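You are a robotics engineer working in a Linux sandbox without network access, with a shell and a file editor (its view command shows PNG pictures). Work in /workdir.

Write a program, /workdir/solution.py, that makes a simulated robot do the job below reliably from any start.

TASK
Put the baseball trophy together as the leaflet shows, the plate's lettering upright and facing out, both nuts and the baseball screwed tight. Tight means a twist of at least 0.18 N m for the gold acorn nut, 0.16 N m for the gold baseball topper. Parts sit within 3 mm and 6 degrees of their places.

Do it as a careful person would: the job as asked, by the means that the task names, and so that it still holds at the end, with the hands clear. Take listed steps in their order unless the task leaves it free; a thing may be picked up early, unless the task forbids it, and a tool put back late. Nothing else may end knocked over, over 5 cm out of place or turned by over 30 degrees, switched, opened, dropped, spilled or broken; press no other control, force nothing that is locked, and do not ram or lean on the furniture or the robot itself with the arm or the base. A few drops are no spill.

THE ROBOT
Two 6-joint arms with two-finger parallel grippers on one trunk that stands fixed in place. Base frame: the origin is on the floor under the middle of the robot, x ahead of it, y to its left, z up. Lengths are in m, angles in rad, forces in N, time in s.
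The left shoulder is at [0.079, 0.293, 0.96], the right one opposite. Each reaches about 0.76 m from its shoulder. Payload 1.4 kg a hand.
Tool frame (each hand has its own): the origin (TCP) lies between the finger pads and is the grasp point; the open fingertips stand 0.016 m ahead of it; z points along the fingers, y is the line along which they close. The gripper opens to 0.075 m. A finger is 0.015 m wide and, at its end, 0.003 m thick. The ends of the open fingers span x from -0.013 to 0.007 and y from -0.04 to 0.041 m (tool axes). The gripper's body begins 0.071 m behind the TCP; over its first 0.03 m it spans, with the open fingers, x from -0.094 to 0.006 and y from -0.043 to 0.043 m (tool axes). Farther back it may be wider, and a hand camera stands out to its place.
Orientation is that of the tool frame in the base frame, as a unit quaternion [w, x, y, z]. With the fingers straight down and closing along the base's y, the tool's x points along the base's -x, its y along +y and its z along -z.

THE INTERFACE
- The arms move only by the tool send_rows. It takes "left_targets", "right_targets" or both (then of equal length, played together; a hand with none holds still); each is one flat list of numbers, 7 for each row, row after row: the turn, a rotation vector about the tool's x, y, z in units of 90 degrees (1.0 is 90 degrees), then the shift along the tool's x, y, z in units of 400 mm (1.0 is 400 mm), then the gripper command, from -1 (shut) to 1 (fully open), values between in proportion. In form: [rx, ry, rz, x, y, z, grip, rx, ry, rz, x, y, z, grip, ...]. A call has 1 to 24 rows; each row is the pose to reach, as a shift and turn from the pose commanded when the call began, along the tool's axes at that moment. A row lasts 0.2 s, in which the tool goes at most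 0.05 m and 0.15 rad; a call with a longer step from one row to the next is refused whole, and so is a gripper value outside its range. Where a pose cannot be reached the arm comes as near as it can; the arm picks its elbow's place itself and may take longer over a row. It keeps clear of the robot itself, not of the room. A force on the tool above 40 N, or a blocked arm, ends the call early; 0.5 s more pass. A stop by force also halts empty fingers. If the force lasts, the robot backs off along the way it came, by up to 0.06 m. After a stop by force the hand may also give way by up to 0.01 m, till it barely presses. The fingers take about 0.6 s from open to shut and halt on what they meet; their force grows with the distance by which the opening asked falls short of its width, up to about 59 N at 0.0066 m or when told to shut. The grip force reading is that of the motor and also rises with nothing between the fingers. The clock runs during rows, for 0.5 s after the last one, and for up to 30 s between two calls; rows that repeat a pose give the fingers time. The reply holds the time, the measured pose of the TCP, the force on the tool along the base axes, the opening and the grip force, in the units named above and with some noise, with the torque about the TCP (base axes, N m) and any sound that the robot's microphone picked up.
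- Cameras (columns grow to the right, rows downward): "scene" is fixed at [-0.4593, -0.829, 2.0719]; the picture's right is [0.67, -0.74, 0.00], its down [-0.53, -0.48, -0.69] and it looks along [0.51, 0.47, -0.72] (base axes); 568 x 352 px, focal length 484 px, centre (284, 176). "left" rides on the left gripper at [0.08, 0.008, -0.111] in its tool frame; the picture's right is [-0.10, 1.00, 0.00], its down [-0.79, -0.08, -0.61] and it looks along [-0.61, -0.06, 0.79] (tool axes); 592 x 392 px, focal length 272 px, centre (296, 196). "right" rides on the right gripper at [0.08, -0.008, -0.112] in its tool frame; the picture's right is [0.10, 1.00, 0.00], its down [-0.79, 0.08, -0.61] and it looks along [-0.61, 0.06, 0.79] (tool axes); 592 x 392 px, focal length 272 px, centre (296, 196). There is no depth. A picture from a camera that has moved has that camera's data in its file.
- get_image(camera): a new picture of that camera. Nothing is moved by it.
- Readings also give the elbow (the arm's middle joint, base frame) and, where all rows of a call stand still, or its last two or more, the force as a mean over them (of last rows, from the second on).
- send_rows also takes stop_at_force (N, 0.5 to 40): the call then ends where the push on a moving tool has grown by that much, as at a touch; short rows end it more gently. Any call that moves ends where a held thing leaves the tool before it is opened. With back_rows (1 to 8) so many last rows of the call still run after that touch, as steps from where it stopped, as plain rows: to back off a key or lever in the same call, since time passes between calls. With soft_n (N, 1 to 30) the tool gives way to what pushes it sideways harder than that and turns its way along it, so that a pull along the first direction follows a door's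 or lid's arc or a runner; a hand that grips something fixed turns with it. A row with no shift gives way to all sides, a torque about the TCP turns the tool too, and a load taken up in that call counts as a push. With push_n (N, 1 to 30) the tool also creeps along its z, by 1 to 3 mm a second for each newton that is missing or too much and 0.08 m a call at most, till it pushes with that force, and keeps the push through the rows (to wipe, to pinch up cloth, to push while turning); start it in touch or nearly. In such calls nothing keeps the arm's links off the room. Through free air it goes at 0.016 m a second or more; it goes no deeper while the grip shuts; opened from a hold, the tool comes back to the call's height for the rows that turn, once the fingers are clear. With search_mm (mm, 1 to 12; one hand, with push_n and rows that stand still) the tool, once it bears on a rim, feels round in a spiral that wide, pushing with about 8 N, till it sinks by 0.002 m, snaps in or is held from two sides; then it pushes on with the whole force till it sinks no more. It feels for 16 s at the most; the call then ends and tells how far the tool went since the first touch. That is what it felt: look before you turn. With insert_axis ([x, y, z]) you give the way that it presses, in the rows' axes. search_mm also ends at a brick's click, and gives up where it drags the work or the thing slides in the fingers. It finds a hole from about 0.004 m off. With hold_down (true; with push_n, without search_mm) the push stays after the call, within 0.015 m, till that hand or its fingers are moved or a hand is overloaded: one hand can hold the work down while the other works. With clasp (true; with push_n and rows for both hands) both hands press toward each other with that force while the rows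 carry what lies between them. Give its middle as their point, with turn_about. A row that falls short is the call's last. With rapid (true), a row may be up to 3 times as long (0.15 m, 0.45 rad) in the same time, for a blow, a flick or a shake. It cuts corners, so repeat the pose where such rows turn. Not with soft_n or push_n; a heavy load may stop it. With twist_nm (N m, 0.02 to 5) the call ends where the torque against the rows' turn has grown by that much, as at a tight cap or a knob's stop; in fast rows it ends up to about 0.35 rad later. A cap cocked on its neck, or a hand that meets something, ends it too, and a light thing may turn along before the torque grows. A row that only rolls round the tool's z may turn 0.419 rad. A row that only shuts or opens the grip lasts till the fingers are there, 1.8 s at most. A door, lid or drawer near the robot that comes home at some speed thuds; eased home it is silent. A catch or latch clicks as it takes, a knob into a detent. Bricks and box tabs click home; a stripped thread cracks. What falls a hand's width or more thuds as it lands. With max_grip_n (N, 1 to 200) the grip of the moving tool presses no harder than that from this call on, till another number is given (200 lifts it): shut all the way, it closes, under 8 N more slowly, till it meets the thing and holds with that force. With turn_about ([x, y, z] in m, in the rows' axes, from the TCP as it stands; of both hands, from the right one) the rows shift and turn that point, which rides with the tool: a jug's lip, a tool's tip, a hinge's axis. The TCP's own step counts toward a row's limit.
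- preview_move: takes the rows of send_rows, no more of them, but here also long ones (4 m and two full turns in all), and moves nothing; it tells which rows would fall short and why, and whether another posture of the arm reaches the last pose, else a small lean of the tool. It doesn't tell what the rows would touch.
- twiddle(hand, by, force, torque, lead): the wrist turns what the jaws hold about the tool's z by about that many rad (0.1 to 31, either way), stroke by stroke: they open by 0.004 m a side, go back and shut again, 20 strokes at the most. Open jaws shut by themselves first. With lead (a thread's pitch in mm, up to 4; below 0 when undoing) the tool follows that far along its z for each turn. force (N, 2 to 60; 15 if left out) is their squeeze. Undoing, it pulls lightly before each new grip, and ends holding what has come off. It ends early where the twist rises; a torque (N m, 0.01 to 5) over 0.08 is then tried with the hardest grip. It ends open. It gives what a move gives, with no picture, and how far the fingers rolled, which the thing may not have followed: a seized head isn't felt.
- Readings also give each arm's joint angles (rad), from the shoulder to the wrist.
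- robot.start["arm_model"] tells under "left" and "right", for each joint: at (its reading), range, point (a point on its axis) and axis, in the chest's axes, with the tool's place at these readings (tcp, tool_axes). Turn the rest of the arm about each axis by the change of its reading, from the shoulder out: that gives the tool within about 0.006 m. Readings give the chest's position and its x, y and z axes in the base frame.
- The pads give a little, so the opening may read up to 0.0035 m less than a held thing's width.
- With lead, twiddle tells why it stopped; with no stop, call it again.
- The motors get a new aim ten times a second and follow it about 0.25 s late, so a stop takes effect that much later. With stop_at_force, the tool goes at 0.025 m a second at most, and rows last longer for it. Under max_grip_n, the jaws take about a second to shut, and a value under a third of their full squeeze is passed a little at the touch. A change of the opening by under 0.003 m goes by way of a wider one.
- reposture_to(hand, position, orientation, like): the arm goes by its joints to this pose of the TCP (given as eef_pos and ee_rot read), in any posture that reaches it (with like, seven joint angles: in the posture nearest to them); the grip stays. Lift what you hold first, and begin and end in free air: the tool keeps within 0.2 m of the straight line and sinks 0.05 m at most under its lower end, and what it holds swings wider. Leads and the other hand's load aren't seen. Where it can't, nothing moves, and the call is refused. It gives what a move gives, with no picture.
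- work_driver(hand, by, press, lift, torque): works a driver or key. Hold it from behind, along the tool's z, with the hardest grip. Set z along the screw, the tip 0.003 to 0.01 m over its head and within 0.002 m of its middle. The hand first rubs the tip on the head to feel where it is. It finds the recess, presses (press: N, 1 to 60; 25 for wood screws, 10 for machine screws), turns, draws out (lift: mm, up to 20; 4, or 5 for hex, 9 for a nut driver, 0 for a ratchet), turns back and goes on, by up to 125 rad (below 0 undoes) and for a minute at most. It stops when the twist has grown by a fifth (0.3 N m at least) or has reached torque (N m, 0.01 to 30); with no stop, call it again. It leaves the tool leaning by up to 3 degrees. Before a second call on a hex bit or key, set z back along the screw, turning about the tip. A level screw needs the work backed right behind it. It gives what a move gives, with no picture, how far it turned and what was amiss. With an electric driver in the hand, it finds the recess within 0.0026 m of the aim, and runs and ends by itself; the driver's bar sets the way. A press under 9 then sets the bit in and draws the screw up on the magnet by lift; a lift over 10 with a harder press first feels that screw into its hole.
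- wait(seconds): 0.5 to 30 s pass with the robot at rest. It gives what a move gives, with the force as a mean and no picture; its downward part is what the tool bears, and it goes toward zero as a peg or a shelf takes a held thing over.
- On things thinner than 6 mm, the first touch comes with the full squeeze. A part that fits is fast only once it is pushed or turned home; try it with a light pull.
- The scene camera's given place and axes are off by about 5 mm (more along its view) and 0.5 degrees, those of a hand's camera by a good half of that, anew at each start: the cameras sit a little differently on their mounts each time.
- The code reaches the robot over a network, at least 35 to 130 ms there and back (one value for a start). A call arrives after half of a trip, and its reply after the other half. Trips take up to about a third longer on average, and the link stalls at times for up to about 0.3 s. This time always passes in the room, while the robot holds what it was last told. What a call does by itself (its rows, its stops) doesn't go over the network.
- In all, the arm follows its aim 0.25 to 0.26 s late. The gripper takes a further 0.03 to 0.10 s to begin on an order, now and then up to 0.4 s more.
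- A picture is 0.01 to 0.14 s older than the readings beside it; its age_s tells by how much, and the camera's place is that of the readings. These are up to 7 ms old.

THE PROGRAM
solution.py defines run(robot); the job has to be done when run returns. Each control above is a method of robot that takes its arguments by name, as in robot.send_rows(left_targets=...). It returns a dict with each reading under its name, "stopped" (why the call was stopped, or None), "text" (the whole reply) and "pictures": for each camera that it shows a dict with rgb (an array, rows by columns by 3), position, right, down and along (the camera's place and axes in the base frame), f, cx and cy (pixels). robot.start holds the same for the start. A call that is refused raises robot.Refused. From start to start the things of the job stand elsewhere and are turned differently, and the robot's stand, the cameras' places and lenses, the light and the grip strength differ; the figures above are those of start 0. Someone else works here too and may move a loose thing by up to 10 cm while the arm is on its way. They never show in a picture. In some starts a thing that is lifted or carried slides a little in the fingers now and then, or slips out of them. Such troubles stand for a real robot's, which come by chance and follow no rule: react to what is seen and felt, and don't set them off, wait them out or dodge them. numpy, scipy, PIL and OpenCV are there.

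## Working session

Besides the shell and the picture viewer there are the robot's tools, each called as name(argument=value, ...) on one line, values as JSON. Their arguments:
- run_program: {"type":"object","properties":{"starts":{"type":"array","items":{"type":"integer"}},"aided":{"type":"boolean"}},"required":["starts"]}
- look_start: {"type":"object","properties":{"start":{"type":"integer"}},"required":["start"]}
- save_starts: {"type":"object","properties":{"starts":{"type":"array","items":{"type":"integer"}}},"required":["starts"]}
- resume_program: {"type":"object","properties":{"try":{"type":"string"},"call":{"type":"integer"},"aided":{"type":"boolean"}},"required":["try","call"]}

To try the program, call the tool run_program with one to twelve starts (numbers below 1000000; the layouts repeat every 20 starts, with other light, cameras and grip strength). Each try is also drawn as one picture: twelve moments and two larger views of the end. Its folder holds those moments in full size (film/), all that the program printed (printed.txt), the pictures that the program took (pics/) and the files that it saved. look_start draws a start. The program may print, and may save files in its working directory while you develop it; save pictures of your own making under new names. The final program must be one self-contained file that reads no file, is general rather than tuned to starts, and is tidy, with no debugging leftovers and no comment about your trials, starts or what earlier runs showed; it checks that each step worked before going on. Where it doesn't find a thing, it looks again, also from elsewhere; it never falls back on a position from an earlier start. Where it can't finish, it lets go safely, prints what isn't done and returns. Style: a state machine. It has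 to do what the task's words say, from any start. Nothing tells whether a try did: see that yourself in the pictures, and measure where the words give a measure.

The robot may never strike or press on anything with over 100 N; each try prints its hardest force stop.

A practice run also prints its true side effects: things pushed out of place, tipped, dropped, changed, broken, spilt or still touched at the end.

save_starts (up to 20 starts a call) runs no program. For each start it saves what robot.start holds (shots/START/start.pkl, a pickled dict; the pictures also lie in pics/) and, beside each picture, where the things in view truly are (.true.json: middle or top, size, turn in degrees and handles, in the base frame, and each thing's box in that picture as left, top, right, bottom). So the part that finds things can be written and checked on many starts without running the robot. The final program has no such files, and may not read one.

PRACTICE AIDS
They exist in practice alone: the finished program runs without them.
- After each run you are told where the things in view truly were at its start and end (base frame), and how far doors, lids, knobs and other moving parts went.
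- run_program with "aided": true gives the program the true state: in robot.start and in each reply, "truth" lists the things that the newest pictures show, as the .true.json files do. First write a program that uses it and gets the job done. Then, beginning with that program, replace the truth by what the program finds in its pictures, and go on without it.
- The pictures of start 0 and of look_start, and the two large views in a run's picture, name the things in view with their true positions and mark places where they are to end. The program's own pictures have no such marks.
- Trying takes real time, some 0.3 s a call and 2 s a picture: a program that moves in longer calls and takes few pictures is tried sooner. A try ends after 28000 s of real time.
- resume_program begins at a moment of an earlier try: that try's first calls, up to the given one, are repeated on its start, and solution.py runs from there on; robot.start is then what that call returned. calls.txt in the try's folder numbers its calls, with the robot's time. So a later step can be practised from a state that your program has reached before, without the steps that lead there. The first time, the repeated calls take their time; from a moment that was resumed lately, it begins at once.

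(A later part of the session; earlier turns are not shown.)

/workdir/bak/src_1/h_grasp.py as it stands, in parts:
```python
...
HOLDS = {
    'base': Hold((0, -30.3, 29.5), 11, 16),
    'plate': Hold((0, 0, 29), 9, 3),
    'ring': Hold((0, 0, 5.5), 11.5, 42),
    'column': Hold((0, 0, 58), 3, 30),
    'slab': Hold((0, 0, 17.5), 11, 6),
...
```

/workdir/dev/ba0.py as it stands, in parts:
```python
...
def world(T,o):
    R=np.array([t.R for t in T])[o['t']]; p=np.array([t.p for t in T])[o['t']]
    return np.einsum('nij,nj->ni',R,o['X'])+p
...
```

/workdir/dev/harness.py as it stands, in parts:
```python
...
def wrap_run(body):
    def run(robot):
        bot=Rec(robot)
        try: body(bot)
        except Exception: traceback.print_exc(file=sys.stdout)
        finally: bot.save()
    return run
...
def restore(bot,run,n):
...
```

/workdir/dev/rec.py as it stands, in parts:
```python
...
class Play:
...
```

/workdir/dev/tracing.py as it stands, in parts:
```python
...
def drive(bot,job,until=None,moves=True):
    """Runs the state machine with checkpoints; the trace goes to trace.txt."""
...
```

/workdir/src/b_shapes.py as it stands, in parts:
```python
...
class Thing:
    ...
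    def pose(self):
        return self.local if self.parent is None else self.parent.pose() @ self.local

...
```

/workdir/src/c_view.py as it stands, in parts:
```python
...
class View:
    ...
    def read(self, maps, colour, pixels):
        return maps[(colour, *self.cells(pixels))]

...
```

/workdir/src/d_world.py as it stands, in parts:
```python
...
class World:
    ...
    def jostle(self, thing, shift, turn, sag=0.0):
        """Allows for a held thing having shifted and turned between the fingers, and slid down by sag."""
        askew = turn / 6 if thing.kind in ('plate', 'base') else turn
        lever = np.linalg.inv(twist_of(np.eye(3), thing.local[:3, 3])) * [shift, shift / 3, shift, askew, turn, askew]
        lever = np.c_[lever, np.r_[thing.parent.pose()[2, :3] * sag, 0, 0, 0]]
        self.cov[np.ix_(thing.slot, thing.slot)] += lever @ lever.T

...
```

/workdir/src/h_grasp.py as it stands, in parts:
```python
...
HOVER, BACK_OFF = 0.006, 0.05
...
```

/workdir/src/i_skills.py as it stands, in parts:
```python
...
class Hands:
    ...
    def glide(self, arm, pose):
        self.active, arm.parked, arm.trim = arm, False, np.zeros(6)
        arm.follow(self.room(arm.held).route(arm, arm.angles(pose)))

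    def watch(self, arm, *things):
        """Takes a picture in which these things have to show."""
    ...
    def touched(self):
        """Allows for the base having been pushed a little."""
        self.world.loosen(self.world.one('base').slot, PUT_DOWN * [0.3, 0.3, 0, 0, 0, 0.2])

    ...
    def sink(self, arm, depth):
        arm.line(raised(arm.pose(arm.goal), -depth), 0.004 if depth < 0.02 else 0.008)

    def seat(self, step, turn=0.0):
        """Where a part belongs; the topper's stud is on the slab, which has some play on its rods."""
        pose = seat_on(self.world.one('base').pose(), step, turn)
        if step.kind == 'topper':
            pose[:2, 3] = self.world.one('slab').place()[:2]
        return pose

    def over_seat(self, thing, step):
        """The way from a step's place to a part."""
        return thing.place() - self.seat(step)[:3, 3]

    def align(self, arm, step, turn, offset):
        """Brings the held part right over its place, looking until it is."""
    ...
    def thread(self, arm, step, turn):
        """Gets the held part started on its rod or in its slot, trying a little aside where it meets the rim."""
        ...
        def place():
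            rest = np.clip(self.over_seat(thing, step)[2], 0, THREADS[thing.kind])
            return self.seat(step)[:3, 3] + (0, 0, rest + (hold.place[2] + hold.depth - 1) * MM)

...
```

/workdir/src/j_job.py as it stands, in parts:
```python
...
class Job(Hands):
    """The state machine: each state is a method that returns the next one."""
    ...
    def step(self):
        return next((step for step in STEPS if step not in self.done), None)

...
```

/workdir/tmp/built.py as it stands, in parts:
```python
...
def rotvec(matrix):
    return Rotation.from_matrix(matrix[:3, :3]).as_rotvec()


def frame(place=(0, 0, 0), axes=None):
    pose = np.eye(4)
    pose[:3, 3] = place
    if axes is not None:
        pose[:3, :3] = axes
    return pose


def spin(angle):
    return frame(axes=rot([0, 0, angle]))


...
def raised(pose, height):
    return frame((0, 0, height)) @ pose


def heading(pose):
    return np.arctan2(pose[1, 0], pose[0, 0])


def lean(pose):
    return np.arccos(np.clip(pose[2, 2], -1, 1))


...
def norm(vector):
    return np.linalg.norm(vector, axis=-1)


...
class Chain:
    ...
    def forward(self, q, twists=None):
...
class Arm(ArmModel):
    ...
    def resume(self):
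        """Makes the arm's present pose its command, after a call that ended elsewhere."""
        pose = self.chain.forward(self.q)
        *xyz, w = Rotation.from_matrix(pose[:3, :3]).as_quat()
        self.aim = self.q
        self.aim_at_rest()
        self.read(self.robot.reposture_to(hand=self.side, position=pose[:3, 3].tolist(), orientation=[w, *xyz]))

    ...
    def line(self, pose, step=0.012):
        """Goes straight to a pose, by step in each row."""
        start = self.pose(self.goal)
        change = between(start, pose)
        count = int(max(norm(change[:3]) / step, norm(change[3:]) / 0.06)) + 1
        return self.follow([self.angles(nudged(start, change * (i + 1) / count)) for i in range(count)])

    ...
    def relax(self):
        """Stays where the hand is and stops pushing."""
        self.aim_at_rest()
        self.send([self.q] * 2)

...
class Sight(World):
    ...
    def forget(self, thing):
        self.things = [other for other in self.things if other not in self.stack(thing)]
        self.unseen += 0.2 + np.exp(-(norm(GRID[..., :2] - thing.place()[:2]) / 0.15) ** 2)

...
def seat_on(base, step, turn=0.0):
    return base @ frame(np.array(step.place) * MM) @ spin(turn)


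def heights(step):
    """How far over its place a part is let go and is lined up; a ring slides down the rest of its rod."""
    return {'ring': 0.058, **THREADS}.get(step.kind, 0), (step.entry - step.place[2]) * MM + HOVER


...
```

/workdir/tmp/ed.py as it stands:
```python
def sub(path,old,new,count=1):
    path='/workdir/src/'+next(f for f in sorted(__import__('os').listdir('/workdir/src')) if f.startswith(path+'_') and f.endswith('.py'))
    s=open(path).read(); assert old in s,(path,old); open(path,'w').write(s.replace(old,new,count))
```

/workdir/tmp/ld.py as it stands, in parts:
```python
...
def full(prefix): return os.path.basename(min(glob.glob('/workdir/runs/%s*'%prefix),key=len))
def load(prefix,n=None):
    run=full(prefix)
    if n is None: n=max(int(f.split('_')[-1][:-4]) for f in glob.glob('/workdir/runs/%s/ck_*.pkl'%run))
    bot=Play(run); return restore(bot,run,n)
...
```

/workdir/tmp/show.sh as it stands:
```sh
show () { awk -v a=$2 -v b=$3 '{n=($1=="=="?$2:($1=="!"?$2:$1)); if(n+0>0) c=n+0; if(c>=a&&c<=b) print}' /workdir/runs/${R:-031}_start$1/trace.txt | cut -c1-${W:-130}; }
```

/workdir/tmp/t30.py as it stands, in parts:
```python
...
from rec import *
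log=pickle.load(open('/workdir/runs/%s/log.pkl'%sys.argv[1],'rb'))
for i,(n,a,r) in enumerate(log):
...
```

```bash
cd /workdir/tmp; source show.sh; W=140 R=031 show 22 664 711 | grep -v '   over' | grep -v ' look '; cat > t32.py <<'F'
from ld import *
import collections,re
C=collections.Counter()
for run in sorted(glob.glob('/workdir/runs/031*')):
    log=pickle.load(open(run+'/log.pkl','rb'))
    for i,(n,a,r) in enumerate(log[1:],1):
        for l in r.get('text','').split('\n'):
            k=re.sub(r'[-\d.]+','#',l)[:150]
            if not k.startswith(('left_','right_','time','chest','truth')): C[n,k]+=1
for k,v in C.most_common(40): print(v,k)
F
python t32.py
```

```text
665 follow l err [-0.4 -0.3 -1.9] [ 0.3 -0.3 -0.1] trim [0 0 0 0 0 0] F [ 4. -1. -1.]
   swing 2.05 M -0.07
667 grip gap 25.4 54.2
  ! 669 send_rows stopped in row 5 (left hand): the torque grew by the amount asked; the commanded pose is now the measured one {}
671 follow l err [ 1.1  0.8 -1.8] [ 0. -0.  2.] trim [0 0 0 0 0 0] F [ 5. -4. -2.]
   swing -0.73 M 0.34
672 follow l err [ 1.5  0.4 -2. ] [-0.5 -0.4  3. ] trim [0 0 0 0 0 0] F [ 4. -3.  0.]
   swing -0.77 M 0.48
674 grip gap 50.3 0.1
675 follow l err [1.5 1.1 0.2] [0.1 0.1 0.2] trim [0 0 0 0 0 0] F [-2.  2. -2.]
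== 676 choose
== 676 fetch nut right [ 0.38 -0.15] tilt 0 mount [ 0.35 -0.06]
678 follow l err [-1.9 -1.6  2.9] [ 0.3  0.5 -0.2] trim [0 0 0 0 0 0] F [3. 2. 1.]
679 follow r err [-11.1   5.9  -1.2] [0.6 0.8 0.9] trim [0 0 0 0 0 0] F [-0. -0.  2.]
681 follow r err [-10.3   5.8  -0.8] [-0.2  0.9  0.9] trim [0 0 0 0 0 0] F [ 0. -0.  1.]
685 settle r err [-0.8  2.   1.2] [-0.1 -0.1  0.1] trim [-20   5 -15   1   5  -6] F [ 0. -1.  2.]
686 follow r err [-2.2  1.2 -1.3] [-0.3  0.2  0.1] trim [-20   5 -15   1   5  -6] F [0. 1. 2.]
687 grip gap 25.6 53.9
688 follow r err [-1.6  1.5 -2. ] [-0.3  0.3  0.1] trim [-20   5 -15   1   5  -6] F [-3. -2. -2.]
== 689 mount
690 follow r err [-10.1   6.   -2.2] [0.4 0.9 1.2] trim [0 0 0 0 0 0] F [ 0. -0.  2.]
694 settle r err [-2.3  0.4 -1.6] [0.1 0.4 0.2] trim [-17  -2  -7  -1  15   0] F [0. 0. 1.]
697 settle r err [-0.6  0.2 -0.7] [-0.   0.2  0.1] trim [-18   0  -6  -2  16   0] F [ 1. -0.  2.]
701 settle r err [ 0.3 -0.5  1.5] [-0.2  0.1 -0. ] trim [-19   0 -14   0  14   2] F [0. 0. 2.]
703 follow r err [ 0.4 -0.7  3.4] [-0.1 -0.   0.2] trim [-19   0 -14   0  14   2] F [3. 0. 4.]
705 follow r err [ 0.4 -0.5  8.1] [-0.1 -0.   0.2] trim [-19   0 -14   0  14   2] F [2. 0. 5.]
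706 follow r err [ 0.2 -0.5  7.7] [ 0.3  0.  -0.5] trim [-19   0 -14   0  14   2] F [3. 2. 2.]
   swing -1.68 M 0.04
== 706 release
707 grip gap 49.9 0.0
708 follow r err [-3.7  1.2  0.1] [ 0.1  0.6 -0. ] trim [0 0 0 0 0 0] F [ 0. -1. -1.]
== 708 confirm
== 709 tighten
711 follow r err [-8.7  6.3  0.9] [0.3 1.1 1.1] trim [0 0 0 0 0 0] F [ 1. -1.  1.]
5276 ('send_rows', "right joints allow a turn about the tool's z of: [#, #]")
2167 ('get_image', 'taken')
1082 ('send_rows', "left joints allow a turn about the tool's z of: [#, #]")
48 ('send_rows', 'stopped in row # (right hand): the torque grew by the amount asked; the commanded pose is now the measured one')
3 ('send_rows', 'stopped in row # (left hand): the torque grew by the amount asked; the commanded pose is now the measured one')
1 ('send_rows', 'stopped in row # (left hand): the held thing left the tool; the commanded pose is now the measured one')
1 ('send_rows', 'stopped in row # (right hand): the held thing left the tool; the commanded pose is now the measured one')
```

```bash
cd /workdir/tmp; source show.sh; W=140 R=031 show 22 0 680 | grep -E 'follow r|settle r|^  !|^==|Trouble' | awk '/follow r/{ if ($0 ~ /trim \[0 0 0 0 0 0\]/) print; next} /settle/{next} {print}' | cut -c1-80 | awk 'NR>0' | tail -75
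```

```text
376 follow r err [-0.6  1.4 -2.4] [-0.2  0.1 -0.1] trim [0 0 0 0 0 0] F [ 3.  2.
== 376 confirm
== 377 choose
== 377 fetch column left [0.61 0.16] tilt 25 ferry [0.48 0.26]
379 follow r err [ 0.4 -0.7  0.7] [-0.4  0.3  0.2] trim [0 0 0 0 0 0] F [ 2. -1.
== 391 ferry
== 398 choose
== 398 fetch column left [0.48 0.26] tilt 0 mount [0.35 0.06]
== 407 mount
== 423 release
== 425 confirm
== 426 choose
== 426 fetch column right [ 0.42 -0.41] tilt 0 mount [ 0.35 -0.06]
429 follow r err [ 2.8  4.4 -0.5] [ 0.6 -0.1  0.6] trim [0 0 0 0 0 0] F [-4.  0.
431 follow r err [ 1.   3.2 -0.8] [0.2 0.2 0.4] trim [0 0 0 0 0 0] F [-1. -0.  1
434 follow r err [-0.4  1.5 -1. ] [0.2 0.4 0. ] trim [0 0 0 0 0 0] F [-0. -1.  2
436 follow r err [ 0.5  2.9 -1.1] [0.4 0.2 0.1] trim [0 0 0 0 0 0] F [ 0. -0. -2
== 437 mount
439 follow r err [-1.9  4.7  0.8] [0.1 0.6 0.3] trim [0 0 0 0 0 0] F [5. 3. 0.]
== 451 release
453 follow r err [-0.4  1.7  2. ] [0.1 0.3 0.2] trim [0 0 0 0 0 0] F [ 2.  2. -2
== 453 confirm
== 454 choose
== 454 fetch slab right [ 0.49 -0.31] tilt 0 ferry [ 0.4  -0.26]
455 follow r err [ 0.5  0.7 -1.3] [-0.3 -0.  -0.1] trim [0 0 0 0 0 0] F [ 1. -0.
457 follow r err [ 0.2  1.7 -0.6] [0.1 0.1 0.1] trim [0 0 0 0 0 0] F [ 0. -1.  1
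== 465 ferry
466 follow r err [-3.5  1.4 -5.3] [ 0.2  0.7 -0. ] trim [0 0 0 0 0 0] F [ 4.  0.
468 follow r err [-2.   2.6 -5.8] [0.4 0.6 0.6] trim [0 0 0 0 0 0] F [ 0.  0. -1
471 follow r err [-1.1  1.3 -0.6] [0.1 0.2 0.1] trim [0 0 0 0 0 0] F [ 0. -0. -1
== 472 choose
== 472 fetch slab left [ 0.4  -0.26] tilt 40 ferry [0.5 0.3]
473 follow r err [2.1 0.2 0. ] [-0.4  0.4 -0.3] trim [0 0 0 0 0 0] F [ 1.  0. -1
Trouble: the slab is not where it should be
== 476 recover
== 477 search
== 478 choose
== 478 fetch slab right [ 0.39 -0.34] tilt 0 ferry [ 0.4  -0.26]
481 follow r err [-2.2 -1.1 -1.4] [0.3 0.3 0.1] trim [0 0 0 0 0 0] F [-0. -0.  2
483 follow r err [-2.3 -1.4 -1.5] [ 0.   0.4 -0. ] trim [0 0 0 0 0 0] F [-0. -1.
== 490 ferry
491 follow r err [-0.9  1.4 -5.3] [0.3 0.5 0.2] trim [0 0 0 0 0 0] F [-4. -1. -3
493 follow r err [-3.1  3.  -5.6] [0.2 0.7 0.3] trim [0 0 0 0 0 0] F [ 1. -2. -0
496 follow r err [ 0.   0.6 -0.3] [ 0.1  0.2 -0.1] trim [0 0 0 0 0 0] F [ 0. -1.
== 497 choose
== 497 search
500 follow r err [ 0.7 -0.2  0.7] [-0.1  0.3  0.2] trim [0 0 0 0 0 0] F [ 0. -0.
== 501 choose
== 501 fetch slab left [ 0.4  -0.26] tilt 46 ferry [0.5 0.3]
502 follow r err [0.5 2.5 0.5] [-0.  -0.1  0.1] trim [0 0 0 0 0 0] F [ 2. -2.  2
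== 512 ferry
  ! 513 send_rows stopped in row 8 (left hand): the held thing left the tool; th
Trouble: the left arm was held up
== 514 recover
== 515 search
519 follow r err [-3.9  7.7 -5.9] [0.5 1.3 0.9] trim [0 0 0 0 0 0] F [-4. -1. -1
== 520 choose
== 520 fetch slab left [ 0.39 -0.25] tilt 40 ferry [0.5 0.3]
521 follow r err [ 0.9  0.6 -1.6] [-0.3  0.8  0.5] trim [0 0 0 0 0 0] F [ 2. -2.
== 533 ferry
== 541 choose
== 541 fetch slab left [0.49 0.3 ] tilt 0 mount [0.35 0.  ]
== 552 mount
== 573 release
== 575 confirm
== 576 choose
== 576 fetch nut left [0.41 0.31] tilt 0 mount [0.35 0.06]
== 586 mount
== 595 release
== 597 confirm
== 598 tighten
  ! 669 send_rows stopped in row 5 (left hand): the torque grew by the amount as
== 676 choose
== 676 fetch nut right [ 0.38 -0.15] tilt 0 mount [ 0.35 -0.06]
679 follow r err [-11.1   5.9  -1.2] [0.6 0.8 0.9] trim [0 0 0 0 0 0] F [-0. -0.
```

```bash
cd /workdir/tmp; cat > t33.py <<'F'
from ld import *
run=full('031_start22'); bot=Play(run)
for ck in (497,512,515,520,533,598,676,689):
    job=restore(bot,run,ck); arm=job.arms[0]; r=bot.log[ck][2]
    k=ck
    while 'right_eef_pos' not in bot.log[k][2]: k-=1
    arm.read(bot.log[k][2])
    d=inv(arm.chain.forward(arm.aim))@arm.chain.forward(arm.q)
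    print(ck,'measured in commanded frame',np.round(d[:3,3]*1000,1),np.round(rotvec(d)/DEG,1),np.round(arm.q,3))
prev=None
for k in range(500,680):
    n,a,r=bot.log[k]
    if 'right_joint angles' in r:
        q=np.array(r['right_joint angles'])
        if prev is not None and abs(q-prev).max()>0.0015: print(k,n,list(a)[:1],np.round(q-prev,3))
        prev=q
F
python t33.py
```

```text
497 measured in commanded frame [ 3.3 -3.7  6.2] [0.6 1.  0. ] [0.12 0.63 1.79 0.76 1.57 0.15]
512 measured in commanded frame [1.5 1.3 0.8] [ 0.4  0.6 -0.7] [-0.83  0.1   1.63  1.28  1.6   0.01]
515 measured in commanded frame [1.6 1.5 0.9] [ 0.4  0.6 -0.8] [-0.82  0.1   1.63  1.28  1.6   0.01]
520 measured in commanded frame [-1.7  4.   3.5] [-0.7 -0.1  0.2] [-0.    0.53  1.39  1.32  1.38 -1.77]
533 measured in commanded frame [-0.1  3.2  2.8] [ 0.   0.9 -1.2] [-0.82  0.11  1.61  1.3   1.6   0.01]
598 measured in commanded frame [0.8 1.9 1.5] [ 0.1  0.8 -0.9] [-0.82  0.11  1.61  1.31  1.61  0.01]
676 measured in commanded frame [0.9 1.6 0.6] [ 0.3  0.6 -0.8] [-0.82  0.1   1.61  1.31  1.61  0.01]
689 measured in commanded frame [12.3 -0.9  8.6] [ 0.6  1.8 -0.7] [0.38 0.7  1.75 0.73 1.57 0.69]
502 send_rows ['right_targets'] [-1.78 -0.4   0.    0.28 -0.12 -0.06  0.9 ]
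503 send_rows ['left_targets'] [-0. -0.  0.  0.  0.  0.  0.]
504 send_rows ['left_targets'] [0. 0. 0. 0. 0. 0. 0.]
511 send_rows ['left_targets'] [0. 0. 0. 0. 0. 0. 0.]
513 send_rows ['left_targets'] [ 0.  0.  0.  0.  0.  0. -0.]
519 send_rows ['right_targets'] [ 0.83  0.43  0.   -0.23  0.03 -0.21 -1.78]
521 send_rows ['right_targets'] [-0.82 -0.41  0.    0.22 -0.01  0.22  1.78]
523 send_rows ['left_targets'] [-0.  0.  0.  0.  0.  0.  0.]
525 send_rows ['left_targets'] [0. 0. 0. 0. 0. 0. 0.]
535 send_rows ['left_targets'] [0. 0. 0. 0. 0. 0. 0.]
539 send_rows ['left_targets'] [ 0. -0.  0.  0.  0.  0.  0.]
556 send_rows ['left_targets'] [-0. -0.  0.  0.  0.  0.  0.]
558 send_rows ['left_targets'] [0. 0. 0. 0. 0. 0. 0.]
560 send_rows ['left_targets'] [-0.  0.  0.  0.  0.  0.  0.]
577 send_rows ['left_targets'] [ 0. -0.  0.  0.  0.  0.  0.]
606 send_rows ['left_targets'] [0. 0. 0. 0. 0. 0. 0.]
626 send_rows ['left_targets'] [ 0. -0.  0.  0.  0.  0.  0.]
647 send_rows ['left_targets'] [-0.  0.  0.  0.  0.  0.  0.]
648 send_rows ['left_targets'] [0. 0. 0. 0. 0. 0. 0.]
650 send_rows ['left_targets'] [0. 0. 0. 0. 0. 0. 0.]
657 send_rows ['left_targets'] [0. 0. 0. 0. 0. 0. 0.]
679 send_rows ['right_targets'] [ 1.22  0.54  0.    0.16 -0.54 -0.06  0.67]
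```

```bash
cd /workdir/tmp; cat > e2.py <<'F'
from ed import sub
sub('e','''position=pose[:3, 3].tolist(), orientation=[w, *xyz]))''','''position=pose[:3, 3].tolist(), orientation=[w, *xyz],
                                          like=np.insert(self.q, 2, 0).tolist()))''')
sub('i','''    def glide(self, arm, pose):
''','''    def glide(self, arm, pose):
        if arm is not self.active:
            arm.resume()  # a stop of either arm resets the commands of both
''')
sub('h','''HOVER, BACK_OFF = 0.006, 0.05
''','''HOVER, BACK_OFF = 0.006, 0.05

# How a part may go on, seen from its place.  The plate goes in with one corner first, short of the slot's end.
ATTITUDES = {kind: [spin(turn * DEG) for turn in range(0, 360, 15 if kind in ROUND else 180)] for kind in HOLDS}
ATTITUDES['plate'] = [frame((-4 * MM * end, 0, 2.4 * MM), rot([0, 4 * DEG * end, 0])) for end in (1, -1)]
''')
sub('h','''def seat_on(base, step, turn=0.0):
    return base @ frame(np.array(step.place) * MM) @ spin(turn)''','''def seat_on(base, step):
    return base @ frame(np.array(step.place) * MM)''')
sub('h','''    """The best turn in which to bring a held part to its place, the camera in front if it can be."""
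    turns = np.array({'plate': [0], 'slab': [0, 180]}.get(step.kind, range(0, 360, 15))) * DEG
    goals = [seat_on(base, step, turn) for turn in turns]
''','''    """The best attitude in which to bring a held part to its place, the camera in front if it can be."""
    goals = [seat_on(base, step) @ attitude for attitude in ATTITUDES[step.kind]]
''')
sub('i','def seat(self, step, turn=0.0):','def seat(self, step):')
sub('i',"seat_on(self.world.one('base').pose(), step, turn)","seat_on(self.world.one('base').pose(), step)")
sub('i','def align(self, arm, step, turn, offset):','def align(self, arm, step, attitude, offset):')
sub('i','@ self.seat(step, turn)\n','@ self.seat(step) @ attitude\n')
sub('i','def thread(self, arm, step, turn):','def thread(self, arm, step, attitude):')
sub('i','heights(step)[1] - HOVER\n','heights(step)[1] - HOVER + attitude[2, 3]\n')
sub('i','self.align(arm, step, turn, offset)','self.align(arm, step, attitude, offset)')
sub('i','''            self.world.jostle(thing, 0.4 * MM, 0.8 * DEG)
            self.watch(arm, thing)
            off = self.over_seat(thing, step)
            if off[2] < entry - 0.004 and norm(off[:2]) < 0.004 and lean(thing.pose()) < 4 * DEG:
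                return
            arm.line(over)
            self.touched()
''','''            if step.kind == 'plate':
                push = self.seat(step)[:3, :3] @ (-3 * attitude[0, 3], 0, -0.003)
                arm.line(frame(push) @ arm.pose(arm.goal), 0.002)
                self.touched()
            self.world.jostle(thing, 0.4 * MM, 0.8 * DEG)
            self.watch(arm, thing)
            off = self.over_seat(thing, step)
            upright = lean(thing.pose()) < 4 * DEG + lean(attitude)
            if off[2] < entry - 0.004 and norm(off[:2]) < 0.004 + abs(attitude[0, 3]) / 2 and upright:
                return
            arm.line(over)
            self.touched()
''')
sub('j','self.thread(arm, step, heading(inv(base.pose()) @ plan.goal))','self.thread(arm, step, inv(seat_on(base.pose(), step)) @ plan.goal)')
sub('j','''        self.sink(arm, self.over_seat(self.thing, step)[2] - low + 0.003)
        if step.kind in THREADS:''','''        if step.kind == 'plate':
            arm.relax()
        self.sink(arm, self.over_seat(self.thing, step)[2] - low + 0.003)
        if step.kind in THREADS:''')
sub('j','raised(self.seat(step, turn), THREADS','raised(self.seat(step) @ spin(turn), THREADS')
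sub('j','''            self.world.forget(self.mounted.pop(step))
''','''            thing = self.mounted.pop(step)
            if step.kind != 'plate':
                self.world.forget(thing)
''')
F
python e2.py; cat t19.py | head -40; grep -n 'turn' ../src/i_skills.py ../src/j_job.py
```

```text
# dry run of the planner over the 20 layouts
from fake import *
import time
for s in map(int,sys.argv[1:]) if sys.argv[1:] else range(20):
    t0=time.time(); J=Job(bot(s)); W=J.world; fill(W,s); J.state=J.choose; out=[]
    try:
      for k in range(50):
        if J.state is None or len(out)>22: break
        if J.state==J.fetch:
            p,T=J.plan,J.thing; tilt=round(np.degrees(np.arccos(min(1,-p.tool[2,2]))))
            if J.then==J.mount:
                out.append('%s%s%s/%.1f'%(T.kind[:2].upper(),p.arm.side[0],tilt or '',p.cost)); J.mounted[J.step()]=T; W.put(T,p.goal,W.one('base'),SEATED)
            else:
                out.append('%s%s%d>(%.2f,%.2f%s)/%.1f'%(T.kind[:2],p.arm.side[0],tilt,*p.goal[:2,3],',%d'%(heading(p.goal)/DEG) if T.kind=='base' else '',p.cost)); W.put(T,p.goal,None,STANDING)
                if J.then==J.haul: J.site=None
            J.state=J.choose
        elif J.state==J.confirm: J.done.add(J.step()); J.state=J.choose
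        elif J.state==J.inspect: break
        else: J.state=J.state()
    except Trouble as e: out.append('!!! '+str(e))
    print(s,'%ds'%(time.time()-t0),*out,flush=True)
../src/i_skills.py:10:SNUG, TIGHT = 0.08, 0.33  # N m beyond the wrist's friction; tight is well over what is asked, yet turns no trophy
../src/i_skills.py:15:    return frame((x, side * y, z)) @ pointing(side * yaw, tilt)
../src/i_skills.py:19:    return wrap(heading(arm.pose(arm.goal)) - heading(plumb(arm, place)))
../src/i_skills.py:23:    return frame((*pose[:2, 3], TOP)) @ spin(heading(pose))
../src/i_skills.py:35:        return Room([thing for thing in self.world.things if thing not in without])
../src/i_skills.py:70:                return True
../src/i_skills.py:75:        return satisfied()
../src/i_skills.py:154:        return pose
../src/i_skills.py:158:        return thing.place() - self.seat(step)[:3, 3]
../src/i_skills.py:190:                return
../src/i_skills.py:196:        """Rolls the hand, pointing down at a place, to an angle; returns the torque against tightening."""
../src/i_skills.py:199:        return arm.follow([arm.angles(plumb(arm, place, one)) for one in rolls], **options)[arm.side + '_moment'][2]
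../src/i_skills.py:213:                    return True
../src/i_skills.py:215:                return False
../src/i_skills.py:229:            return self.seat(step)[:3, 3] + (0, 0, rest + (hold.place[2] + hold.depth - 1) * MM)
../src/i_skills.py:247:                return self.rise(arm, 0.04)
../src/j_job.py:8:    """The state machine: each state is a method that returns the next one."""
../src/j_job.py:28:        return next((step for step in STEPS if step not in self.done), None)
../src/j_job.py:35:        return self.choose
../src/j_job.py:43:        return self.choose
../src/j_job.py:49:            return self.inspect
../src/j_job.py:51:            return self.search
../src/j_job.py:55:            return self.mount if again else self.stow
../src/j_job.py:58:            return self.relocate
../src/j_job.py:60:            return self.confirm
../src/j_job.py:67:                return self.order(thing, plan, self.mount)
../src/j_job.py:69:            return self.arrange(parts[0], lambda room: mounting(takers, parts[0], step, base.pose(), room), self.mount)
../src/j_job.py:70:        return self.shift(parts[0], takers, [])
../src/j_job.py:73:        return [arm for arm in self.arms if step.kind == 'plate' or rod_strain(arm, base, step) < np.inf]
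../src/j_job.py:78:        return {arm for step in STEPS if step.kind == thing.kind for arm in self.takers(base, step)} or self.arms
../src/j_job.py:83:            return False
../src/j_job.py:85:        return STEPS[0] in self.mounted or bool(mounting(self.arms, self.world.one('plate'), STEPS[0], site, room))
../src/j_job.py:98:        return self.arrange(base, lambda room: hauling(pulls, base, self.site, room), self.haul)
../src/j_job.py:105:            return self.order(thing, plan, then)
../src/j_job.py:110:        return self.shift(blocker, self.users(blocker), [*sweep, *plan.sweep], [*waiting, thing])
../src/j_job.py:113:        return self.arrange(thing, lambda room: ferrying(self.world, self.arms, thing, takers, sweep, room),
../src/j_job.py:118:        return self.fetch
../src/j_job.py:125:        return self.then
../src/j_job.py:130:        return self.choose
../src/j_job.py:134:        return self.choose
../src/j_job.py:144:        return self.choose
../src/j_job.py:161:        return self.release
../src/j_job.py:166:        turn = np.pi * round(heading(inv(base.pose()) @ self.thing.pose()) / np.pi)
../src/j_job.py:168:        self.let_go(self.plan.arm, raised(self.seat(step) @ spin(turn), THREADS.get(step.kind, 0)), base, SEATED * 3)
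../src/j_job.py:169:        return self.confirm
../src/j_job.py:175:        return self.world.sees(thing) and norm(off[:2]) < 0.0035 and -0.003 < off[2] < leeway + 0.0028
../src/j_job.py:178:        """Looks at the parts of these steps till each has shown in its place; returns the steps left over."""
../src/j_job.py:183:            return not left
../src/j_job.py:186:        return left
../src/j_job.py:197:            return self.tighten
../src/j_job.py:199:        return self.choose
../src/j_job.py:208:        return self.choose
../src/j_job.py:219:            return self.release
../src/j_job.py:226:        return self.search
../src/j_job.py:230:        return thing.kind == step.kind and norm(off[:2]) < 0.005 and off[2] < heights(step)[1] + 0.02
```

```bash
cd /workdir/tmp; cat > e3.py <<'F'
from ed import sub
sub('i','''            arm.line(over)
''','''            arm.line(frame((*arm.pose()[:2, 3], over[2, 3]), over[:3, :3]))
''')
F
python e3.py; cat > /workdir/solution.py <<'F'
import sys; sys.path.insert(0,'/workdir/dev')
from tracing import *
def body(bot):
    drive(bot,Job(bot),until=lambda job:job.done)
run=wrap_run(body)
F
```

```text
(no output)
```

run_program(starts=[22,25,13,12,24,34], aided=true)

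```text
start 22: the program ran to its end; ended at 152 s after 90 calls; force stops 0; side effects: none; picture: runs/034_start22/film.png
truly, at the start (base frame, m): lettered plate middle [0.395, 0.182, 0.744], turned -93.0 degrees; gold foot ring middle [0.55, 0.197, 0.728], turned 13.0 degrees; red column middle [0.609, 0.155, 0.762], turned 140.0 degrees; gold foot ring middle [0.544, -0.179, 0.728], turned 35.0 degrees; red column middle [0.411, -0.41, 0.762], turned 146.0 degrees; marble top slab middle [0.479, -0.308, 0.733], turned -47.0 degrees; gold acorn nut middle [0.41, 0.305, 0.74], turned -108.0 degrees; gold acorn nut middle [0.375, -0.147, 0.74], turned 104.0 degrees; gold baseball topper middle [0.418, 0.418, 0.763], turned -67.0 degrees; marble trophy base middle [0.504, -0.021, 0.796], turned -93.0 degrees; slotted block middle [0.395, 0.182, 0.726], turned -93.0 degrees
truly, at the end (base frame, m): lettered plate middle [0.31, 0.0, 0.766], turned -95.0 degrees; gold foot ring middle [0.55, 0.197, 0.728], turned 13.0 degrees; red column middle [0.609, 0.155, 0.762], turned 140.0 degrees; gold acorn nut middle [0.41, 0.305, 0.74], turned -108.0 degrees; gold baseball topper middle [0.418, 0.418, 0.763], turned -67.0 degrees; marble trophy base middle [0.34, -0.004, 0.796], turned -95.0 degrees; slotted block middle [0.389, 0.18, 0.726], turned -93.0 degrees; folded grey jeans middle [0.55, 0.749, 0.76], turned -92.0 degrees
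90 look r ba0.83 bl0.00 pl0.96 co1.00 ri1.00 
   over plate [ 0.3 -0.3  0. ] lean 0.5

start 25: the program ran to its end; ended at 1181 s after 748 calls; force stops 0; side effects: none; picture: runs/034_start25/film.png
truly, at the start (base frame, m): lettered plate middle [0.437, 0.12, 0.744], turned -113.0 degrees; gold foot ring middle [0.627, 0.099, 0.728], turned 66.0 degrees; red column middle [0.394, 0.033, 0.762], turned -94.0 degrees; gold foot ring middle [0.435, -0.231, 0.728], turned 61.0 degrees; red column middle [0.427, -0.421, 0.762], turned -115.0 degrees; marble top slab middle [0.336, -0.317, 0.733], turned 98.0 degrees; gold acorn nut middle [0.568, 0.049, 0.74], turned 107.0 degrees; gold acorn nut middle [0.55, -0.321, 0.74], turned -44.0 degrees; gold baseball topper middle [0.488, 0.237, 0.763], turned 100.0 degrees; slotted block middle [0.437, 0.12, 0.726], turned -113.0 degrees; marble trophy base middle [0.504, -0.092, 0.796], turned -93.0 degrees
truly, at the end (base frame, m): lettered plate middle [0.305, -0.093, 0.766], turned -94.0 degrees; gold foot ring middle [0.627, 0.099, 0.728], turned 66.0 degrees; red column middle [0.394, 0.033, 0.762], turned -94.0 degrees; gold foot ring middle [0.435, -0.231, 0.728], turned 61.0 degrees; red column middle [0.427, -0.421, 0.762], turned -115.0 degrees; marble top slab middle [0.336, -0.317, 0.733], turned 98.0 degrees; gold acorn nut middle [0.568, 0.049, 0.74], turned 107.0 degrees; gold acorn nut middle [0.55, -0.321, 0.74], turned -44.0 degrees; gold baseball topper middle [0.488, 0.237, 0.763], turned 100.0 degrees; marble trophy base middle [0.334, -0.095, 0.796], turned -93.0 degrees; slotted block middle [0.431, 0.117, 0.726], turned -113.0 degrees; folded grey jeans middle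 [0.55, 0.678, 0.76], turned -92.0 degrees; folded grey jeans middle [0.558, 0.679, 0.733], turned -95.0 degrees
748 look r ba0.93 co0.90 to0.86 pl0.92 ri1.00 nu0.91 
   over plate [ 0.2 -0.6  0.3] lean 0.3

start 13: the program ran to its end; ended at 179 s after 106 calls; force stops 0; side effects: none; picture: runs/034_start13/film.png
truly, at the start (base frame, m): lettered plate middle [0.43, 0.02, 0.744], turned -124.0 degrees; gold foot ring middle [0.554, 0.127, 0.728], turned 21.0 degrees; red column middle [0.736, 0.123, 0.762], turned 53.0 degrees; gold foot ring middle [0.561, -0.292, 0.728], turned 52.0 degrees; red column middle [0.358, -0.255, 0.762], turned 61.0 degrees; marble top slab middle [0.494, -0.359, 0.733], turned -58.0 degrees; gold acorn nut middle [0.513, 0.066, 0.74], turned -63.0 degrees; gold acorn nut middle [0.644, -0.324, 0.74], turned 10.0 degrees; gold baseball topper middle [0.486, 0.313, 0.763], turned 172.0 degrees; slotted block middle [0.43, 0.02, 0.726], turned -124.0 degrees; marble trophy base middle [0.575, -0.091, 0.796], turned -93.0 degrees
truly, at the end (base frame, m): lettered plate middle [0.348, -0.182, 0.77], turned -93.0 degrees; gold foot ring middle [0.554, 0.127, 0.728], turned 21.0 degrees; red column middle [0.736, 0.123, 0.762], turned 53.0 degrees; gold foot ring middle [0.561, -0.292, 0.728], turned 52.0 degrees; red column middle [0.376, -0.423, 0.762], turned 31.0 degrees; marble top slab middle [0.494, -0.359, 0.733], turned -58.0 degrees; gold acorn nut middle [0.513, 0.066, 0.74], turned -63.0 degrees; gold acorn nut middle [0.644, -0.324, 0.74], turned 10.0 degrees; gold baseball topper middle [0.486, 0.313, 0.763], turned 172.0 degrees; marble trophy base middle [0.377, -0.184, 0.796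], turned -93.0 degrees; slotted block middle [0.429, 0.019, 0.726], turned -124.0 degrees
106 look r ba0.97 bl0.95 pl0.74 nu0.96 co0.94 
   over plate [-0.2 -0.3 -0.2] lean 0.7

start 12: the program ran to its end; ended at 178 s after 97 calls; force stops 0; side effects: none; picture: runs/034_start12/film.png
truly, at the start (base frame, m): lettered plate middle [0.59, 0.043, 0.744], turned -54.0 degrees; gold foot ring middle [0.463, 0.019, 0.728], turned 30.0 degrees; red column middle [0.651, 0.088, 0.762], turned -66.0 degrees; gold foot ring middle [0.463, -0.334, 0.728], turned 73.0 degrees; red column middle [0.435, -0.473, 0.762], turned -31.0 degrees; marble top slab middle [0.394, -0.594, 0.733], turned -8.0 degrees; gold acorn nut middle [0.568, 0.217, 0.74], turned 109.0 degrees; gold acorn nut middle [0.363, -0.316, 0.74], turned -54.0 degrees; gold baseball topper middle [0.371, -0.086, 0.763], turned 12.0 degrees; folded grey jeans middle [0.55, 0.607, 0.76], turned -92.0 degrees; folded grey jeans middle [0.558, 0.608, 0.733], turned -95.0 degrees
truly, at the end (base frame, m): lettered plate middle [0.312, -0.163, 0.766], turned -93.0 degrees; gold foot ring middle [0.463, 0.019, 0.728], turned 30.0 degrees; red column middle [0.651, 0.088, 0.762], turned -66.0 degrees; gold foot ring middle [0.463, -0.334, 0.728], turned 73.0 degrees; red column middle [0.435, -0.473, 0.762], turned -31.0 degrees; marble top slab middle [0.394, -0.594, 0.733], turned -8.0 degrees; gold acorn nut middle [0.568, 0.217, 0.74], turned 109.0 degrees; gold acorn nut middle [0.363, -0.316, 0.74], turned -54.0 degrees; gold baseball topper middle [0.389, -0.011, 0.763], turned 11.0 degrees; marble trophy base middle [0.341, -0.164, 0.796], turned -94.0 degrees;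 slotted block middle [0.589, 0.038, 0.726], turned -54.0 degrees
97 look l ba0.82 pl0.97 ri1.00 co1.00 
   over plate [ 0.5  0.1 -0.1] lean 0.1

start 24: the program ran to its end; ended at 190 s after 109 calls; force stops 0; side effects: none; picture: runs/034_start24/film.png
truly, at the start (base frame, m): lettered plate middle [0.444, 0.198, 0.744], turned -109.0 degrees; gold foot ring middle [0.625, 0.123, 0.728], turned 15.0 degrees; red column middle [0.505, 0.387, 0.762], turned -172.0 degrees; gold foot ring middle [0.508, -0.28, 0.728], turned 22.0 degrees; red column middle [0.433, -0.165, 0.762], turned 106.0 degrees; marble top slab middle [0.428, -0.444, 0.733], turned 28.0 degrees; gold acorn nut middle [0.468, 0.065, 0.74], turned -103.0 degrees; gold acorn nut middle [0.615, -0.241, 0.74], turned 86.0 degrees; gold baseball topper middle [0.653, 0.277, 0.763], turned -91.0 degrees; slotted block middle [0.444, 0.198, 0.726], turned -109.0 degrees
truly, at the end (base frame, m): lettered plate middle [0.329, -0.205, 0.766], turned -94.0 degrees; gold foot ring middle [0.625, 0.123, 0.728], turned 15.0 degrees; red column middle [0.505, 0.387, 0.762], turned -172.0 degrees; gold foot ring middle [0.508, -0.28, 0.728], turned 22.0 degrees; red column middle [0.361, 0.012, 0.762], turned 136.0 degrees; marble top slab middle [0.428, -0.444, 0.733], turned 28.0 degrees; gold acorn nut middle [0.615, -0.241, 0.74], turned 86.0 degrees; gold baseball topper middle [0.653, 0.277, 0.763], turned -91.0 degrees; marble trophy base middle [0.359, -0.207, 0.796], turned -94.0 degrees
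109 look l ba0.84 pl0.88 ri1.00 sl0.99 
   over plate [ 0.2  0.1 -0.1] lean 0.3

start 34: the program ran to its end; ended at 136 s after 83 calls; force stops 0; side effects: none; picture: runs/034_start34/film.png
truly, at the start (base frame, m): lettered plate middle [0.38, -0.01, 0.744], turned -125.0 degrees; gold foot ring middle [0.468, 0.028, 0.728], turned 58.0 degrees; red column middle [0.582, 0.138, 0.762], turned 50.0 degrees; gold foot ring middle [0.488, -0.342, 0.728], turned 34.0 degrees; red column middle [0.547, -0.401, 0.762], turned -170.0 degrees; marble top slab middle [0.385, -0.442, 0.733], turned -86.0 degrees; gold acorn nut middle [0.58, 0.024, 0.74], turned 67.0 degrees; gold acorn nut middle [0.574, -0.458, 0.74], turned 153.0 degrees; gold baseball topper middle [0.441, 0.284, 0.763], turned 88.0 degrees; slotted block middle [0.38, -0.01, 0.726], turned -125.0 degrees; marble trophy base middle [0.504, -0.162, 0.796], turned -93.0 degrees
truly, at the end (base frame, m): lettered plate middle [0.305, -0.184, 0.766], turned -93.0 degrees; gold foot ring middle [0.468, 0.028, 0.728], turned 58.0 degrees; red column middle [0.582, 0.138, 0.762], turned 50.0 degrees; gold foot ring middle [0.488, -0.342, 0.728], turned 34.0 degrees; red column middle [0.547, -0.401, 0.762], turned -170.0 degrees; marble top slab middle [0.385, -0.442, 0.733], turned -86.0 degrees; gold acorn nut middle [0.58, 0.024, 0.74], turned 67.0 degrees; gold acorn nut middle [0.574, -0.458, 0.74], turned 153.0 degrees; gold baseball topper middle [0.441, 0.284, 0.763], turned 88.0 degrees; marble trophy base middle [0.335, -0.185, 0.796], turned -93.0 degrees; slotted block middle [0.378, -0.01, 0.726], turned -126.0 degrees; folded grey jeans middle [0.55, 0.607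, 0.76], turned -92.0 degrees; folded grey jeans middle [0.558, 0.608, 0.733], turned -95.0 degrees
83 look r ba0.86 bl0.93 pl0.97 co0.79 nu0.94 
   over plate [ 0.2 -0.4 -0.4] lean 0.3
```

```bash
cd /workdir/tmp; source show.sh; W=140 R=034 show 13 78 110; cat t26.py; python t26.py 034_start13 78 106 plate
```

```text
78 settle r err [-0.9 -0.1 -0.2] [ 0.  -0.1  0.3] trim [ 1  2 -3  1 -3 -2] F [2. 1. 2.]
79 follow r err [-1.4 -0.2 -0.7] [-0.2 -0.   0.3] trim [ 1  2 -3  1 -3 -2] F [0. 1. 2.]
80 grip gap 2.0 50.1
81 follow r err [-1.7 -0.6 -4.2] [-0.6  0.2  0.4] trim [ 1  2 -3  1 -3 -2] F [-1. -1. -2.]
82 look r bl0.79 pl0.83 nu1.00 ri1.00 co0.97 | held [18.2 -0.2 29.9] [   0.1   -0.1 -123.4]
== 82 mount
84 follow r err [-2.2  1.  -1.1] [0.1 0.5 0. ] trim [0 0 0 0 0 0] F [ 1. -2.  0.]
85 look r ba0.89 bl0.93 pl1.00 nu0.96 co0.98 | held [17.8 -0.2 29.1] [  2.8   3.4 -93. ]
88 settle r err [-0.1 -1.7 -1.2] [ 0.3  0.  -0.4] trim [-1 -5 -4  3 -1 -2] F [ 1. -0.  1.]
89 look r ba0.90 bl0.93 pl1.00 nu0.93 co0.98 | held [17.6 -0.3 29.1] [  3.6   3.4 -93.3]
91 settle r err [-0.3  0.2 -0.1] [0.  0.1 0.2] trim [-3 -2 -8  6 -1 -3] F [-2. -0.  1.]
92 look r ba0.89 bl0.89 pl1.00 nu0.89 co0.98 | held [17.7 -0.3 29.5] [  3.3   3.2 -92.9]
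95 settle r err [-0.6  0.2 -0.2] [ 0.2  0.1 -0.2] trim [-3 -4 -5  0 -3 -1] F [-0. -2.  1.]
96 look r ba0.89 bl0.90 pl1.00 nu0.93 co0.98 | held [17.6 -0.3 29.5] [  3.4   3.4 -93.2]
98 settle r err [0.1 0.1 0.2] [-0.  -0.1  0.1] trim [-6 -1 -7  2 -2 -3] F [-1. -1.  1.]
   over plate [ 0.4  4.1 16.6] lean 3.9
99 follow r err [0.7 0.8 5.6] [ 0.3 -0.2  0. ] trim [-6 -1 -7  2 -2 -3] F [-2. -2.  7.]
100 follow r err [1.4 8.1 6.4] [3.1 0.  0.3] trim [-6 -1 -7  2 -2 -3] F [-1.  1.  5.]
101 look r ba0.91 bl0.89 pl0.85 nu0.96 co0.98 | held [17.8 -0.2 29.6] [  5.7   5.7 -92.7]
   over plate [0.8 1.  6. ] lean 7.2
   over plate [0.5 3.5 6.8] lean 7.5
103 follow r err [-0.2  2.8  9.7] [ 0.8 -0.  -0. ] trim [0 0 0 0 0 0] F [-2. -1. 12.]
== 103 release
104 grip gap 27.2 0.0
105 follow r err [-1.   2.7  1. ] [ 0.   0.1 -0.2] trim [0 0 0 0 0 0] F [-0. -0. -2.]
== 105 confirm
106 look r ba0.97 bl0.95 pl0.74 nu0.96 co0.94 
   over plate [-0.2 -0.3 -0.2] lean 0.7
from ld import *
# t26.py RUN lo hi KIND: the true place of a part relative to the true base at each picture, next to the program's
run=full(sys.argv[1]); bot=Play(run); lo,hi=map(int,sys.argv[2:4]); L=open('/workdir/runs/%s/trace.txt'%run).read().split('\n')
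for i,l in enumerate(L):
    w=l.split()
    if len(w)>2 and w[1]=='look' and lo<=int(w[0])<=hi and L[i+1].startswith('   over') :
        n=int(w[0]); tr=next(bot.log[k][2]['truth'] for k in range(n,0,-1) if bot.log[k][2].get('truth'))
        b=[t for t in tr if KIND.get(t['name'])=='base']; p=[t for t in tr if KIND.get(t['name'])==sys.argv[4]]
        s=''
        if b and p:
            B=frame(b[0]['centre'])@spin((b[0]['yaw']+90)*DEG); s=[(np.round(apply(inv(B),t['centre'])*1000),t['yaw']-b[0]['yaw'],t['tilt']) for t in p]
        f=bot.log[n-1][2]; print(n,L[i+1].strip(),s,[np.round(f[s+'_force']) for s in ('left','right') if s[0]==w[2]],L[i-1][L[i-1].find('err'):][:22])
101 over plate [0.8 1.  6. ] lean 7.2 [(array([-29.,   0., -25.]), 0.0, 7)] [array([-1.,  1.,  5.])] err [1.4 8.1 6.4] [3.1
106 over plate [-0.2 -0.3 -0.2] lean 0.7 [(array([-29.,   0., -26.]), 0.0, 8)] [array([-0., -0., -2.])] m
```

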